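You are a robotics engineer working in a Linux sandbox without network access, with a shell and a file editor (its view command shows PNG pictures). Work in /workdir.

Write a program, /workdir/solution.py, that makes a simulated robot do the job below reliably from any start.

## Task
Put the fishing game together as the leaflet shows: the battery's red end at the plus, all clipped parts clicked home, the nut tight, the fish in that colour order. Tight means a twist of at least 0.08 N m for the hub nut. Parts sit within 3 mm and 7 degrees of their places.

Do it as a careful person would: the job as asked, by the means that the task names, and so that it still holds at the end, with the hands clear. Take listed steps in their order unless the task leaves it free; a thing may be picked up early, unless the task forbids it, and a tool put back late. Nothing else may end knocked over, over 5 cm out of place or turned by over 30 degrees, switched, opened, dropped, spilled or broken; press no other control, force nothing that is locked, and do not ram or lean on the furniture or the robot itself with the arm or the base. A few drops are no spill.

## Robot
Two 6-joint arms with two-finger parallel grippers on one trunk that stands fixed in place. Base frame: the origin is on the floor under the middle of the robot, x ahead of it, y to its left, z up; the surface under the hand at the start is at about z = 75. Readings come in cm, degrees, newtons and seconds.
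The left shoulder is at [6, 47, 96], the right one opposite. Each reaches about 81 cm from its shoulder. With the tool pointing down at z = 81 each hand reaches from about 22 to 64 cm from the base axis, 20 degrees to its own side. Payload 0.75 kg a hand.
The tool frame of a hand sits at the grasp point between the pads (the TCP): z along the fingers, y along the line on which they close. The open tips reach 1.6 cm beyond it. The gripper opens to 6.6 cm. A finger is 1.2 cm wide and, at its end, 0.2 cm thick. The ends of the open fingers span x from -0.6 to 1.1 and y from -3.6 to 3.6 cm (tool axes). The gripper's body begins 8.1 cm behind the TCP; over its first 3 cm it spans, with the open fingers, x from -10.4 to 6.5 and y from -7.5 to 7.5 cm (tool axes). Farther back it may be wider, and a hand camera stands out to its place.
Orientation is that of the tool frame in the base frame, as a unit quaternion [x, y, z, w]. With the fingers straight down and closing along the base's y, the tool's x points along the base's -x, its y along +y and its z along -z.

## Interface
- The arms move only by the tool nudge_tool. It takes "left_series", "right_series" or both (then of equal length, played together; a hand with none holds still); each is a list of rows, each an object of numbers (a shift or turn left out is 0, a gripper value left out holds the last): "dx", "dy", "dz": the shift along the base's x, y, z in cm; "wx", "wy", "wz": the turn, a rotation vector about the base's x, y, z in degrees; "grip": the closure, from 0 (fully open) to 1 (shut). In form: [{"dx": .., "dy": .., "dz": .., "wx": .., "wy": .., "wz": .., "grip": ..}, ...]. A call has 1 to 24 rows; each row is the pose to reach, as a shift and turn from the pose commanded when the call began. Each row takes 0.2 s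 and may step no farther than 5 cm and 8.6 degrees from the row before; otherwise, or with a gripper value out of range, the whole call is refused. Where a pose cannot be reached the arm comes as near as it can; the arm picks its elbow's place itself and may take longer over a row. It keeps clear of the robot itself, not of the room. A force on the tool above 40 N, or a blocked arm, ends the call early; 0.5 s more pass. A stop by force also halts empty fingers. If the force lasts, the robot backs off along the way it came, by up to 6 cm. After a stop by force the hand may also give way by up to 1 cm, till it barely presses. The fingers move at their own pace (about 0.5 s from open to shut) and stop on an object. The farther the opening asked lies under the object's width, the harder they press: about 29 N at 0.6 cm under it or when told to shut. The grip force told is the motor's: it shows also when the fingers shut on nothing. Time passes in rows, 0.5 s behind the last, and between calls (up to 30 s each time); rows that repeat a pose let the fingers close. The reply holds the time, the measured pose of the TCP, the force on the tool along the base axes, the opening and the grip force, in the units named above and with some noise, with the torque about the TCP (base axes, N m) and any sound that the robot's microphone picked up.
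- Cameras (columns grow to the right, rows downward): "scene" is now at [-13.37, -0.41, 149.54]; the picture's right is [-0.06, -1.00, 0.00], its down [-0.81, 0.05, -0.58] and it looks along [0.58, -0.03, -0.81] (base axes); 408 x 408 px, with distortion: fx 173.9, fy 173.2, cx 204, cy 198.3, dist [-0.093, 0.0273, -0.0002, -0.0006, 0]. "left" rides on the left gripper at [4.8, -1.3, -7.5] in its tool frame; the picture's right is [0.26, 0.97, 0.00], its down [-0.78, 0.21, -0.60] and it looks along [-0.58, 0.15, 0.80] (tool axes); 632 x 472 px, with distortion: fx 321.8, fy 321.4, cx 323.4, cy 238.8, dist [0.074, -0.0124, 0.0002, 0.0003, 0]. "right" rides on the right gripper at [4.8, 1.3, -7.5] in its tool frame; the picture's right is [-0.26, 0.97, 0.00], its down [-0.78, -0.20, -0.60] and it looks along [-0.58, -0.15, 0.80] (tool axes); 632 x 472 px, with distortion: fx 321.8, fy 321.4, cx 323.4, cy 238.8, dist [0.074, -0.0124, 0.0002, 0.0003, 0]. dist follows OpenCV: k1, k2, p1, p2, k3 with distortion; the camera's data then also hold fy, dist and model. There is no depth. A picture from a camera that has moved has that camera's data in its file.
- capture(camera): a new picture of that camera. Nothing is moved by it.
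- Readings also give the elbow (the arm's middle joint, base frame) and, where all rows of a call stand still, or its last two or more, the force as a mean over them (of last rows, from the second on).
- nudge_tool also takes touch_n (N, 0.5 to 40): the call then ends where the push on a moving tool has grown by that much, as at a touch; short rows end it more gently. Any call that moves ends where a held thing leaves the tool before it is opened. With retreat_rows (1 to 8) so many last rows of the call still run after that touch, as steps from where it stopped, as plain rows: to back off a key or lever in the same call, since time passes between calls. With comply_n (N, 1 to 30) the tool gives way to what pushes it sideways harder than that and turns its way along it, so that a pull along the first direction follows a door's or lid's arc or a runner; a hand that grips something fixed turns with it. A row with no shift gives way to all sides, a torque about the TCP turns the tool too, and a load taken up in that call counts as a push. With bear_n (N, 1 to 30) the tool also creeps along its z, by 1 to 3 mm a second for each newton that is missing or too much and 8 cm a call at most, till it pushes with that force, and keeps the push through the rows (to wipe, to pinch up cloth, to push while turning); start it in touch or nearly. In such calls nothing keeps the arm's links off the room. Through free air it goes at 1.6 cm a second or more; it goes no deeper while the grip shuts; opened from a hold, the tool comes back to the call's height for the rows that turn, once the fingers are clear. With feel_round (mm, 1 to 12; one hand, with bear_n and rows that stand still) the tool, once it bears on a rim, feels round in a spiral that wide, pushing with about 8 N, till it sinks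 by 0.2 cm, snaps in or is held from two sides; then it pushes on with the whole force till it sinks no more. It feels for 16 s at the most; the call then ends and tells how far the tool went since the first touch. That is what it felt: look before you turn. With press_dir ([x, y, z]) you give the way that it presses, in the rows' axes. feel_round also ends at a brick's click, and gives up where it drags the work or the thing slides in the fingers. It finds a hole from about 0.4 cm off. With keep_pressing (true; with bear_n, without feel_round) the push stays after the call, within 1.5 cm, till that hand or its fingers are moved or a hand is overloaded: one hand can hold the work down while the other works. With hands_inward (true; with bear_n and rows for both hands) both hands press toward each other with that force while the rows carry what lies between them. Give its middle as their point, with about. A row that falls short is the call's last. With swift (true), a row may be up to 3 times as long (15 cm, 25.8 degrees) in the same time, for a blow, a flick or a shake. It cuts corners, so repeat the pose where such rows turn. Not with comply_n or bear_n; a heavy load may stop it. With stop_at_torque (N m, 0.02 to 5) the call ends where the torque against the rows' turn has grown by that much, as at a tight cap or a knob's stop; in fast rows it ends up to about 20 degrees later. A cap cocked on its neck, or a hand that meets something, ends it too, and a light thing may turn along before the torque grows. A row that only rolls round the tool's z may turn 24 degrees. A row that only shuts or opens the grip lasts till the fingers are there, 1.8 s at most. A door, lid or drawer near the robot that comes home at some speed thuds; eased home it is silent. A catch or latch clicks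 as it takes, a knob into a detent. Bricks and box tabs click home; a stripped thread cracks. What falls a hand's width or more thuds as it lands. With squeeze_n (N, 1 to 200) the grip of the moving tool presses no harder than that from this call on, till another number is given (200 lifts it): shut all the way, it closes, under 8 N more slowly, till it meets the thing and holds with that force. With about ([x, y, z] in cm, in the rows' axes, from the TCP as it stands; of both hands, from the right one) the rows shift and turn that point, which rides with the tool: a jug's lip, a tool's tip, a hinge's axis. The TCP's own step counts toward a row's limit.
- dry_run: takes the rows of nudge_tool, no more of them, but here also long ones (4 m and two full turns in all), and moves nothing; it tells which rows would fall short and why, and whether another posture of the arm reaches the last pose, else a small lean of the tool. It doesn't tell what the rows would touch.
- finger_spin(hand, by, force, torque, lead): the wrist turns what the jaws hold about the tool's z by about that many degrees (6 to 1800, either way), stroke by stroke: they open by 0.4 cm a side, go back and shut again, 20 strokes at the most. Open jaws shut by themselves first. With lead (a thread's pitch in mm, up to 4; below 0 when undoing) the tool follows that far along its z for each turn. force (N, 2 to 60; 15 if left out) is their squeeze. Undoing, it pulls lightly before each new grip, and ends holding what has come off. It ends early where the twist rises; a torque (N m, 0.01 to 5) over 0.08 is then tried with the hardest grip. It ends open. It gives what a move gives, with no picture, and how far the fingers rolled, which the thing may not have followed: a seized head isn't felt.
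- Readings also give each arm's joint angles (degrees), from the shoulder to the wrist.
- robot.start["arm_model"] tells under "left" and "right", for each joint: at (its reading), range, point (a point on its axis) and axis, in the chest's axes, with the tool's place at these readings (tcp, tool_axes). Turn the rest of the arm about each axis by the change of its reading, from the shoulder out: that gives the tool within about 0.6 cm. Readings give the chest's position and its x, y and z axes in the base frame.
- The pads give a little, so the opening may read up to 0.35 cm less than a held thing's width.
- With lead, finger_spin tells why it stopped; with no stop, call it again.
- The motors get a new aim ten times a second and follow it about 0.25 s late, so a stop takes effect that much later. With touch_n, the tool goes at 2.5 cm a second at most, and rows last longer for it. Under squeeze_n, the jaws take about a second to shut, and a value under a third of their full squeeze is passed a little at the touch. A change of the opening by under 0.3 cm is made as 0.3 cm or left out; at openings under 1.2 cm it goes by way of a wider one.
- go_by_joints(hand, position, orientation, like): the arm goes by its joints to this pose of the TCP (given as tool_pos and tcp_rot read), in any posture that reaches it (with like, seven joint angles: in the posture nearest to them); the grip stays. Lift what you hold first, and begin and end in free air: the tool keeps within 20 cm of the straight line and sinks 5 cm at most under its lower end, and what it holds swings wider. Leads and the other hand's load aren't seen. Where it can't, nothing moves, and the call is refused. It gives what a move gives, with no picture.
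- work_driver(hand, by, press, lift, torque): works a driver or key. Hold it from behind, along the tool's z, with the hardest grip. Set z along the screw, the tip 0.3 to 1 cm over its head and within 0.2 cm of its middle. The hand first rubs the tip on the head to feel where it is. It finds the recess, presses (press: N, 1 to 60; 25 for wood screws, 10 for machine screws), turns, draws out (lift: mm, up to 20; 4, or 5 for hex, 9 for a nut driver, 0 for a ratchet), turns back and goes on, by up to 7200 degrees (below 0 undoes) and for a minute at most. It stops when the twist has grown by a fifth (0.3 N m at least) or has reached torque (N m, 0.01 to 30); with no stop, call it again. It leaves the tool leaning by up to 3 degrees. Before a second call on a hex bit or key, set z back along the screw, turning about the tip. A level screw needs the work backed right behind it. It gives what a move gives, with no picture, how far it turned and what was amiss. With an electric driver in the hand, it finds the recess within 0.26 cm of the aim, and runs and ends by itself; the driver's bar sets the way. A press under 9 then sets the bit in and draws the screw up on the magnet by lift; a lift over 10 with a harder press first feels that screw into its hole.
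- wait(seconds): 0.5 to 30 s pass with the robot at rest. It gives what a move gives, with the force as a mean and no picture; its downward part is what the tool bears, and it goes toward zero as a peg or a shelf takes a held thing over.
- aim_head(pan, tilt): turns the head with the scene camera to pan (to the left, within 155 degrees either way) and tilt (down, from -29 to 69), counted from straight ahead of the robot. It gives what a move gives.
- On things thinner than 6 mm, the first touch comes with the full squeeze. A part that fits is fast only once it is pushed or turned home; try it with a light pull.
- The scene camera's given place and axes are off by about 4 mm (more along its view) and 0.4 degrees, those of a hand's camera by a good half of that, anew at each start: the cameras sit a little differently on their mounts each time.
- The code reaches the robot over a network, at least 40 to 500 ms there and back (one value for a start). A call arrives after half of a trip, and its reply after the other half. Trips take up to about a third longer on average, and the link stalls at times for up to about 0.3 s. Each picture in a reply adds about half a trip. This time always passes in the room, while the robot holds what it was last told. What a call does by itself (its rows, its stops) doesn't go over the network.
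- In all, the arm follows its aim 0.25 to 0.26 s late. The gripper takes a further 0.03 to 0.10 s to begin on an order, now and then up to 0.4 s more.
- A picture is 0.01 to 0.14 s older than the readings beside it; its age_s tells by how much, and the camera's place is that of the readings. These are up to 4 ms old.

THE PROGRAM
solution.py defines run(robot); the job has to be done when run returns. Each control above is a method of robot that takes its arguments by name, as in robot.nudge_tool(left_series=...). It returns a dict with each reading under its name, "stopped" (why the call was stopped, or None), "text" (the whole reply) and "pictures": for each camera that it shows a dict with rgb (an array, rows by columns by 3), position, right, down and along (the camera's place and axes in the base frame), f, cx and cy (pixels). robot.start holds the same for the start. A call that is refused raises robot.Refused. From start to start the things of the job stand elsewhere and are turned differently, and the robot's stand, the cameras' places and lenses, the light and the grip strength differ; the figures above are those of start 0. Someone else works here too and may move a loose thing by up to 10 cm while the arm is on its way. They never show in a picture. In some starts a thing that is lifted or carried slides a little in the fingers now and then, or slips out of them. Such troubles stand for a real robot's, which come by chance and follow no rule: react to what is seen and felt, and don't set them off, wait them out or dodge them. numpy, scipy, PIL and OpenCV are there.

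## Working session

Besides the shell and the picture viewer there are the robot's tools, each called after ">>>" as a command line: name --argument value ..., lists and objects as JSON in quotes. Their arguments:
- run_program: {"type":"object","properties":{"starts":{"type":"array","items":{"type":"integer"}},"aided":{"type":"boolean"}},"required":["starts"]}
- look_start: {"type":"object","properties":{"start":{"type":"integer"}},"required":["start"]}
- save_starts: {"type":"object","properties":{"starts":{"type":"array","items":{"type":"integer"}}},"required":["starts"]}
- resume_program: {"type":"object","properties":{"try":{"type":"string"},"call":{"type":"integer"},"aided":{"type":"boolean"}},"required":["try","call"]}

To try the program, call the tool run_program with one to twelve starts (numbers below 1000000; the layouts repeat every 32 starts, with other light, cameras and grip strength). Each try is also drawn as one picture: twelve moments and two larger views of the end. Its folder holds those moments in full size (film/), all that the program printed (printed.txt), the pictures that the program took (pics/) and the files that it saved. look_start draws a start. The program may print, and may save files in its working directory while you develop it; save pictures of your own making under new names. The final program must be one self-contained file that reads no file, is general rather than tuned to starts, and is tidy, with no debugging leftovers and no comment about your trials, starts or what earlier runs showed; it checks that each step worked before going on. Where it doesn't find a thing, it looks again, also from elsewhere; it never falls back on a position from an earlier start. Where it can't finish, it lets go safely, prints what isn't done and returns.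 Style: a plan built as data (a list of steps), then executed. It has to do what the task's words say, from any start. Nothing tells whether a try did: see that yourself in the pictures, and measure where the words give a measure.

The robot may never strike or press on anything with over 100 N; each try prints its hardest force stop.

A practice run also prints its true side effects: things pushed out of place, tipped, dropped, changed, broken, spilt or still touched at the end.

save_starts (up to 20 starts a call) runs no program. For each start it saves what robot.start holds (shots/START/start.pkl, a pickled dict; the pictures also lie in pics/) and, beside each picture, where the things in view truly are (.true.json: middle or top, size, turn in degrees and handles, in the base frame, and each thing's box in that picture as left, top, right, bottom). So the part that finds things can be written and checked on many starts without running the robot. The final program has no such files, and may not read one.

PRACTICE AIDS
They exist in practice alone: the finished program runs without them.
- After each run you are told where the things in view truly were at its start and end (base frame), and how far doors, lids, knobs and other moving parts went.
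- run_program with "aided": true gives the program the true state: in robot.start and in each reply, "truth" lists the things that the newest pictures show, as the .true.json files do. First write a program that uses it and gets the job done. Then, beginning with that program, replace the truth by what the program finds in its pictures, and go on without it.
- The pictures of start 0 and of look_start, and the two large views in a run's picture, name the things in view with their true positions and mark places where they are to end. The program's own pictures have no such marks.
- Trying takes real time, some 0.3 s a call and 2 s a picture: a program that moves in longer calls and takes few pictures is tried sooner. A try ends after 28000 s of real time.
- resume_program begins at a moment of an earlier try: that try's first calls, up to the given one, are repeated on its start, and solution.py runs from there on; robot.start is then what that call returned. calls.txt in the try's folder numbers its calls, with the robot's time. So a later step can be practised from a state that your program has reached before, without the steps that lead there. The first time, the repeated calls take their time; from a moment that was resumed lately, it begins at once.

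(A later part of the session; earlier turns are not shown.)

View /workdir/v/a.png

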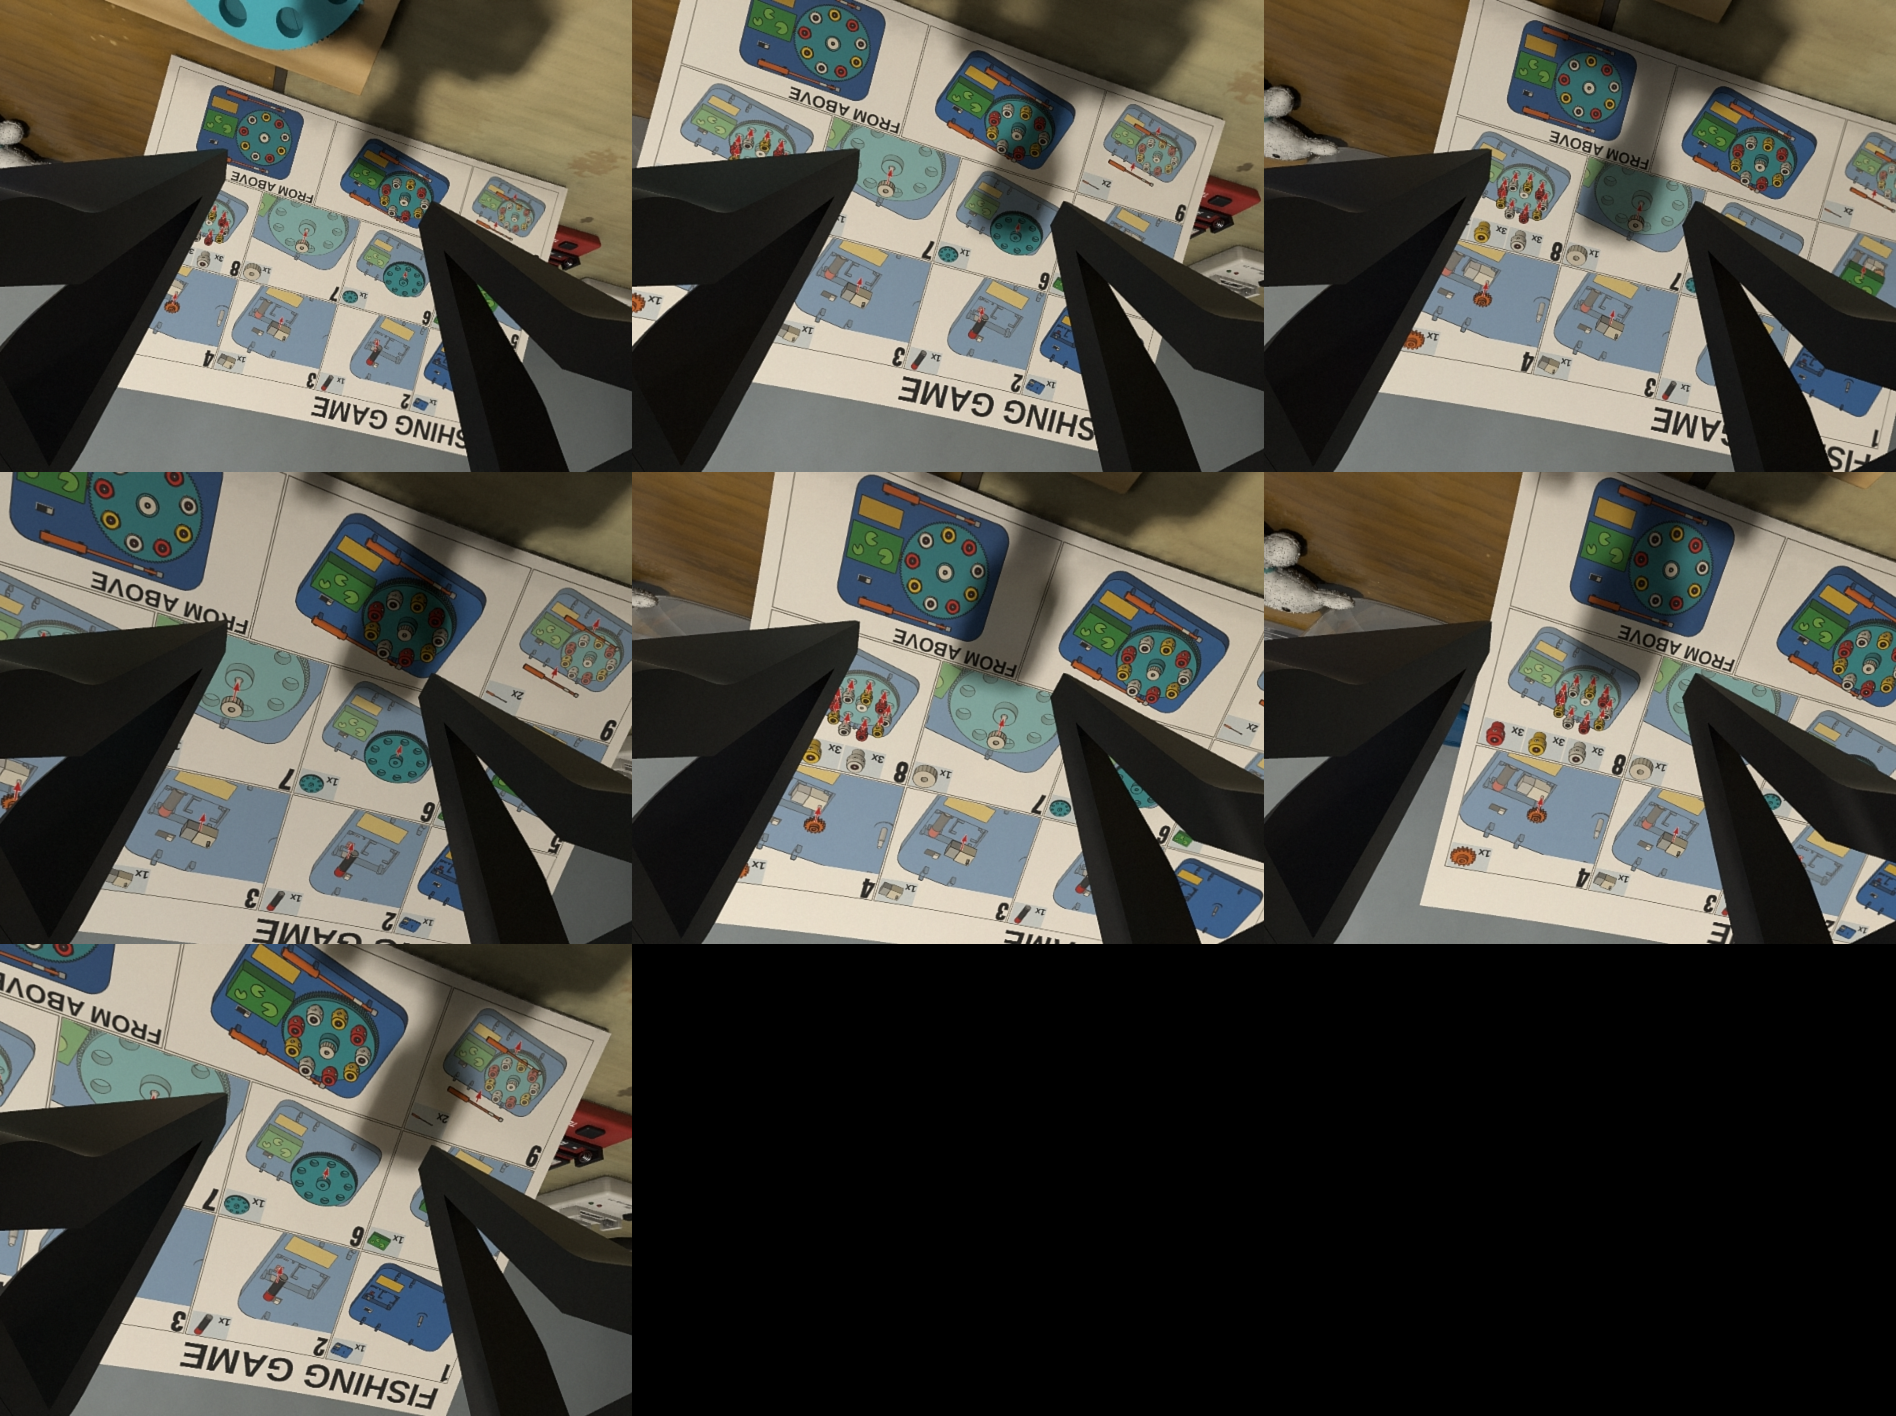

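```bash
cd /workdir && md5sum solution.py final.py final_v1.py && wc -l solution.py && ls
```

```text
8624aaeea1e934c770eaffcf2ee43429  solution.py
8624aaeea1e934c770eaffcf2ee43429  final.py
8624aaeea1e934c770eaffcf2ee43429  final_v1.py
1960 solution.py
__pycache__
al.py
an1.py
an2.py
an3.py
an4.py
ba.py
build.py
cache.py
calls.py
chain.py
dev.py
dev_run.py
e1.py
e2.py
e3.py
e4.py
ed.py
endpics.py
ex.py
final.py
final_v1.py
fitk.py
ih.py
kba.py
kin.py
lay.py
lib.py
meas.py
mont.py
nutlog.py
ortho.py
pics
rec.py
replay.py
runs
shots
sm.py
snap.py
solution.py
src
src_bak_034
src_bak_035
src_bak_036
st1.py
start0
t1.py
t10.py
t11.py
t12.py
t13.py
t14.py
t15.py
t16.py
t17.py
t18.py
t19.py
t2.py
t20.py
t21.py
t22.py
t23.py
t24.py
t24b.py
t25.py
t26.py
t27.py
t28.py
t29.py
t3.py
t30.py
t31.py
t32.py
t33.py
t34.py
t35.py
t36.py
t37.py
t38.py
t39.py
t4.py
t40.py
t41.py
t42.py
t43.py
t44.py
t45.py
t46.py
t47.py
t48.py
t49.py
t5.py
t50.py
t51.py
t52.py
t53.py
t54.py
t55.py
t56.py
t6.py
t7.py
t8.py
t9.py
tools.py
v
vw.py
wrapper.py
```

```bash
cd /workdir && sed -n 1,330p solution.py
```

```text
"""Put the fishing game together with two soft arms.

The hand cameras find the parts by fitting their shapes to the pictures, and tune each arm's errors on the game's base.
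PLAN, at the end of this file, lists the steps; each is checked, and tried again if it went wrong.
Lengths are in cm, angles in radians unless said otherwise, and poses are 4 x 4 matrices.
"""
import itertools
from collections import Counter, namedtuple
from functools import cached_property, lru_cache

import cv2
import numpy as np
from scipy.ndimage import gaussian_filter, maximum_filter
from scipy.optimize import least_squares
from scipy.spatial import ConvexHull
from scipy.spatial.transform import Rotation

cv2.setNumThreads(1)
DEG = np.pi / 180
X, Y, Z = np.eye(3)


class Trouble(Exception):
    """A step did not go as it should."""


class Lost(Trouble):
    """Trying again won't help."""


# ---------------------------------------------------------------- poses

def turn(vector):
    return cv2.Rodrigues(np.asarray(vector, float))[0]


def turn_vector(rotation):
    return Rotation.from_matrix(rotation).as_rotvec()


def pose(place=(0, 0, 0), rotation=np.eye(3)):
    out = np.zeros(np.shape(rotation)[:-2] + (4, 4))
    out[..., :3, :3], out[..., :3, 3], out[..., 3, 3] = rotation, place, 1
    return out


def inverse(p):
    back = np.swapaxes(p[..., :3, :3], -1, -2)
    return pose(-(back @ p[..., :3, 3:])[..., 0], back)


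def twisted(twist):
    return pose(twist[:3], turn(twist[3:]))


def gap(a, b):
    """The shift and the turn that lead from pose b to pose a."""
    twist = turn_vector(a[..., :3, :3] @ np.swapaxes(b[..., :3, :3], -1, -2))
    return np.concatenate([a[..., :3, 3] - b[..., :3, 3], twist], -1)


def shifted(p, shift):
    place = p[..., :3, 3] + shift
    return pose(place, np.broadcast_to(p[..., :3, :3], place.shape + (3,)))


def spun(p, vector, pivot=None):
    """The pose turned about a point, by default its own origin."""
    pivot = p[:3, 3] if pivot is None else pivot
    rotation = turn(vector)
    return pose(pivot + rotation @ (p[:3, 3] - pivot), rotation @ p[:3, :3])


def carry(p, points):
    return points @ np.swapaxes(p[..., :3, :3], -1, -2) + p[..., None, :3, 3]


def norm(v):
    return np.sqrt((np.asarray(v) ** 2).sum(-1))


def unit(v):
    return v / np.maximum(norm(v), 1e-12)[..., None]


def angle_between(a, b):
    return np.arccos(np.clip((unit(a) * unit(b)).sum(-1), -1, 1))


def swing(a, b):
    """The smallest turn that takes direction a to direction b."""
    axis = np.cross(a, b)
    if norm(axis) < 1e-9:
        axis = np.cross(a, [.6, .8, .01])
    return unit(axis) * angle_between(a, b)


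def heading(angle):
    return np.stack([np.cos(angle), np.sin(angle), np.zeros_like(angle)], -1)


# ---------------------------------------------------------------- shapes

class Solid:
    """A convex piece of one paint: its planes, and its edges with the normals on both sides."""

    def __init__(self, points, paint):
        self.paint = paint
        hull = ConvexHull(points)
        self.corners = hull.points[hull.vertices]
        self.planes = np.unique(hull.equations.round(6), axis=0)
        self.centre = (self.corners.min(0) + self.corners.max(0)) / 2
        self.radius = norm(self.corners - self.centre).max()
        face, corner = np.nonzero(hull.neighbors > np.arange(len(hull.neighbors))[:, None])
        normals = np.stack([hull.equations[face, :3], hull.equations[hull.neighbors[face, corner], :3]], 1)
        ends = hull.points[hull.simplices[face[:, None], (corner[:, None] + [1, 2]) % 3]]
        bent = angle_between(normals[:, 0], normals[:, 1]) > 1e-3
        self.ends, self.normals = ends[bent], normals[bent]


def box(xs, ys, zs, paint):
    return Solid(list(itertools.product(xs, ys, zs)), paint)


def ring_points(profile, sides):
    around = heading(np.arange(sides) * 2 * np.pi / sides)
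    return np.concatenate([around * radius + Z * height for height, radius in profile])


def lathe(profile, paint, at=(0, 0, 0), sides=28):
    """A solid of revolution from (height, radius) pairs."""
    return Solid(ring_points(profile, sides) + at, paint)


def disc(radius, height, paint, at=(0, 0, 0)):
    return lathe([(height - .01, radius), (height + .004, radius)], paint, at)


class Shape:
    """Solids that move together, with points along their edges."""

    def __init__(self, solids, spacing=.15):
        self.solids = solids
        self.corners = np.concatenate([s.corners for s in solids])
        self.radius, self.size = norm(self.corners).max(), np.ptp(self.corners, axis=0)
        self.centres = np.array([s.centre for s in solids])
        self.radii = np.array([s.radius for s in solids])
        ends = np.concatenate([s.ends for s in solids])
        counts = np.floor(norm(ends[:, 1] - ends[:, 0]) / spacing + np.random.default_rng(0).random(len(ends)))
        edge = np.repeat(np.arange(len(ends)), counts.astype(int))
        share = (np.arange(len(edge)) - np.searchsorted(edge, edge) + .5) / counts[edge]
        span = ends[edge, 1] - ends[edge, 0]
        self.points, self.tangents = ends[edge, 0] + span * share[:, None], unit(span)
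        self.normals = np.concatenate([s.normals for s in solids])[edge]
        self.creased = angle_between(self.normals[:, 0], self.normals[:, 1]) > 40 * DEG

    def contains(self, points, margin=0):
        return np.any([(points @ s.planes[:, :3].T + s.planes[:, 3] < margin).all(-1) for s in self.solids], 0)

    def scatter(self, deepest, farthest):
        """Points spread evenly between two distances from the surface."""
        low, high = self.corners.min(0) - farthest, self.corners.max(0) + farthest
        points = np.random.default_rng(0).uniform(low, high, (3000, 3))
        return points[self.contains(points, farthest) & ~self.contains(points, deepest)][:200]

    @cached_property
    def inner(self):
        return self.scatter(-9, 0)

    def cast(self, origin, rays):
        """Depth, paint (-1 for a miss) and normal where unit rays first meet the shape."""
        depth, paint, normal = np.full(len(rays), np.inf), np.full(len(rays), -1), np.zeros((len(rays), 3))
        centres = self.centres - origin
        near = (centres @ rays.T) ** 2 > ((centres ** 2).sum(1) - self.radii ** 2)[:, None]
        for solid, chosen in zip(self.solids, near):
            chosen = np.flatnonzero(chosen)
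            if len(chosen):
                slope = rays[chosen] @ solid.planes[:, :3].T + 1e-12
                reach = -(solid.planes[:, :3] @ origin + solid.planes[:, 3]) / slope
                entries = np.where(slope < 0, reach, 0)
                face = entries.argmax(1)
                entry = entries[np.arange(len(face)), face]
                hit = (entry > 0) & (entry < depth[chosen]) & (entry < np.where(slope > 0, reach, np.inf).min(1))
                chosen = chosen[hit]
                depth[chosen], paint[chosen], normal[chosen] = entry[hit], solid.paint, solid.planes[face[hit], :3]
        return depth, paint, normal


def cast(bodies, origin, rays):
    """Shape.cast over several (shape, pose) pairs."""
    depth, paint, normal = np.full(len(rays), np.inf), np.full(len(rays), -1), np.zeros((len(rays), 3))
    for shape, where in bodies:
        rotation = where[:3, :3]
        d, p, n = shape.cast((origin - where[:3, 3]) @ rotation, rays @ rotation)
        nearer = d < depth
        depth[nearer], paint[nearer], normal[nearer] = d[nearer], p[nearer], n[nearer] @ rotation.T
    return depth, paint, normal


# ---------------------------------------------------------------- the things, in cm
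# The work frame has its origin on the table under the middle of the blue base, x away from the robot and z up.

WOOD, BLUE, LABEL, RED, YELLOW, WHITE, ORANGE, GREEN, LIME, TEAL, CREAM, STEEL, BLACK, MOUTH, HOLLOW, TABLE = range(16)
BOARD_TOP, BAY_FLOOR, BASE_TOP, TABLE_EDGE = 1.4, 2.05, 3.4, -18
SPINDLE = np.array([0, 3.8, 0])
POND_HOLES = 6 * heading((np.arange(9) * 40 - 90) * DEG)


def rounded_box(low, high, radius, paint):
    ball = ring_points([(radius * np.sin(a), radius * np.cos(a)) for a in np.arange(-90, 91, 30) * DEG], sides=12)
    inner = itertools.product(*zip(np.add(low, radius), np.subtract(high, radius)))
    return Solid(np.concatenate([ball + corner for corner in inner]).round(6), paint)


def block(x, y, half_x, half_y, zs, paint):
    return box((x - half_x, x + half_x), (y - half_y, y + half_y), zs, paint)


def base_wing(side):
    arc = 3 * heading(np.linspace(0, 90, 9) * DEG)[:, :2] + [7.37, 10.47]
    outline = np.r_[arc, arc * [1, -1], [[2.69, 13.47], [2.69, -13.47]]]
    return Solid([(side * x, y, z) for x, y in outline for z in (BOARD_TOP, BASE_TOP)], BLUE)


def rod_clips(x):
    for y, inner, outer, floor in ((-8.7, .65, .92, 4.0), (-4.3, .65, .92, 4.0), (5.8, .31, .55, 4.3)):
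        yield block(x, y, inner, .3, (BASE_TOP, floor), BLUE)
        for side in (-1, 1):
            yield box((x + side * inner, x + side * outer), (y - .3, y + .3), (BASE_TOP, 4.9), BLUE)


BASE = Shape([
    base_wing(1), base_wing(-1),
    box((-2.69, 2.69), (-4.47, 13.47), (BOARD_TOP, BASE_TOP), BLUE),
    box((-2.69, 2.69), (-13.47, -12.8), (BOARD_TOP, BASE_TOP), BLUE),
    box((-2.69, 2.69), (-12.8, -4.47), (BOARD_TOP, BAY_FLOOR), BLUE),
    box((-6.99, -3.98), (-12.51, -5.5), (3.45, 3.46), LABEL),
    block(1.08, -11, .56, .5, (BAY_FLOOR - .01, BAY_FLOOR + .004), RED),
], spacing=.25)
FITTINGS = Shape([
    lathe([(BASE_TOP, 1.4), (3.5, 1.4)], BLUE, SPINDLE),
    lathe([(3.5, .39), (6.3, .39)], BLUE, SPINDLE),
    lathe([(6.3, .3), (7.6, .3)], STEEL, SPINDLE),
    *rod_clips(-9.2), *rod_clips(9.2),
    *[block(x, y, .25, .25, (BAY_FLOOR, 3.7), BLUE) for x in (-2.42, 2.42) for y in (-5.2, -12.55)],
    *[block(x, y, .2, .15, (BAY_FLOOR, 3.1), BLUE) for x in (-1.9, 1.9) for y in (-10.1, -11.9)],
    *[block(0, y, 1.35, .1, (BAY_FLOOR, 2.4), BLUE) for y in (-4.65, -8.95)],
    *[block(x, y, .1, .4, (BAY_FLOOR, 2.4), BLUE) for x in (-1.25, 1.25) for y in (-5.15, -8.45)],
    block(5.5, -9.3, .5, 1.1, (BASE_TOP, 3.42), BLACK), block(5.5, -8.7, .35, .35, (BASE_TOP, 3.9), WHITE),
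])
BOARD = Shape([
    box((-15.3, 13.7), (-35.5, 35.5), (0, BOARD_TOP), WOOD), box((TABLE_EDGE, 42), (-62, 62), (-3, 0), TABLE),
    *[block(x, y, .55, 1, (BOARD_TOP, 2.4), WOOD) for x in (-11, 11) for y in (-8.5, 8.5)],
    *[block(0, y, 1, .55, (BOARD_TOP, 2.4), WOOD) for y in (-14.1, 14.1)],
    box((.5, 12.7), (-31.9, -17.3), (BOARD_TOP, 2.2), WOOD),
    *[block(x, y, .9, .25, (BOARD_TOP, 2.5), WOOD) for x in (-10, -13.6) for y in (-18.3, -28.2, -32.5)],
    *[block(x, 25, .25, 1, (BOARD_TOP, 2.6), WOOD) for x in (-8.3, -11.85)],
    lathe([(BOARD_TOP, .34), (2.55, .34)], WOOD, (4, 25.5, 0), sides=12),
], spacing=.5)

# Room kept free for the leaflet, for the toys behind the board and for the switch.
CLUTTER = Shape([
    Solid([(x, y, z) for x, z in ((15.5, 0), (23, 26), (42, 26), (42, 0)) for y in (16.5, 62)], WHITE),
    box((15, 30), (-13, 1), (0, 9), GREEN), lathe([(0, 4.6), (2, 4.6), (3.3, 3.6)], HOLLOW, (22.9, -19.8, 0)),
    box((29, 42), (-55, 17), (0, 11), HOLLOW), block(5.5, -9.1, .8, 1.4, (0, 4.3), HOLLOW),
], spacing=5)
PLATFORM = Shape([box((-30, 18.5), (-75, 75), (79, 83.4), BLACK)], spacing=10)


def fish_shape(paint):
    return Shape([
        lathe([(-.45, .87), (0, 1.22), (.69, 1.29), (1.2, 1.26), (1.78, 1.17)], paint),
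        lathe([(-1.7, .74), (-1.55, .88), (-.45, .88)], paint),
        disc(.55, 1.78, MOUTH),
    ])


def tooth_pair(angle):
    corners = [(a * radius, b * half, z) for radius, half in ((1.31, .05), (1.07, .155))
               for a, b, z in itertools.product((-1, 1), (-1, 1), (-.6, .02))]
    return Solid(corners @ turn(Z * angle), ORANGE)


MOTOR = Shape([
    box((-1.09, 1.09), (-.37, 2), (-1.35, .44), CREAM),
    rounded_box((-.97, -1.97, -1.33), (.97, -.37, .3), .33, STEEL),
    lathe([(.44, .16), (1.35, .16)], STEEL, (0, 1.44, 0), sides=12),
])
COG = Shape([
    lathe([(-.6, 1.1), (.02, 1.1)], ORANGE), lathe([(.02, .58), (.57, .58)], ORANGE),
    *[tooth_pair(k * 22.5 * DEG) for k in range(8)], disc(.21, .57, HOLLOW), disc(.21, -.596, HOLLOW),
], spacing=.1)
NUT = Shape([
    lathe([(-.37, 1.27), (.71, 1.27)], WHITE), lathe([(-.7, .78), (-.37, .78)], WHITE),
    disc(.32, .71, HOLLOW), disc(.32, -.696, HOLLOW),
], spacing=.1)
BATTERY = Shape([lathe([(-2.45, .7), (.97, .7)], BLACK), lathe([(.97, .7), (2.32, .7)], RED)])
ROD = Shape([
    lathe([(-8.6, .6), (-2.4, .6)], ORANGE), lathe([(-2.4, .24), (7.6, .24)], ORANGE, sides=16),
    lathe([(4.1, .25), (5.7, .25)], WHITE, sides=16), lathe([(7.6, .44), (8.6, .44)], STEEL, sides=16),
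], spacing=.2)
HOUSING = Shape([
    box((-2.93, 2.93), (-4.26, 4.26), (.8, 1), GREEN), box((-2.93, 2.93), (-4.26, -4.06), (-1, 1), GREEN),
    *[block(x, 0, .1, 4.26, (-1, 1), GREEN) for x in (-2.83, 2.83)],
    *[disc(radius, 1.11, LIME, (x, y, 0)) for x, y, radius in ((.8, 1.98, 1.28), (-1.1, -.83, 1.09), (1.2, -2.62, .9))],
], spacing=.2)
TURNTABLE = Shape([
    lathe([(-.28, 7.72), (.17, 7.72)], TEAL, sides=72), lathe([(-1.4, 7.89), (-.28, 7.89)], TEAL, sides=72),
    lathe([(.17, 1.58), (1.4, 1.58)], TEAL), disc(.42, 1.4, HOLLOW),
    *[disc(.98, .17, HOLLOW, hole) for hole in POND_HOLES],
], spacing=.25)


# A finger in the tool frame, by its sections: z, from x, to x, and its two faces beyond half the opening.
FINGER = np.array([(1.6, -.15, .85, 0, .15), (-4.05, -2.15, 2.06, .5, 2.5), (-5.2, -2.6, 2.8, .5, 2.6),
                   (-7.5, -2.6, 2.8, .3, 2.6)])
PAD = np.array([.35, 0, 1.3])
WIDEST = 6.6


def finger_section(z, opening):
    x0, x1, inner, outer = (np.interp(-z, -FINGER[:, 0], column) for column in FINGER.T[1:])
    return (x0, x1), (opening / 2 + inner, opening / 2 + outer)


def lattice(xs, ys, zs, spacing):
    """Points on the faces of a box."""
    axes = [np.linspace(min(v), max(v), int(np.ceil(np.ptp(v) / spacing)) + 1) for v in (xs, ys, zs)]
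    points = np.stack(np.meshgrid(*axes), -1).reshape(-1, 3)
    spread = np.ptp(points, axis=0) > 0
```

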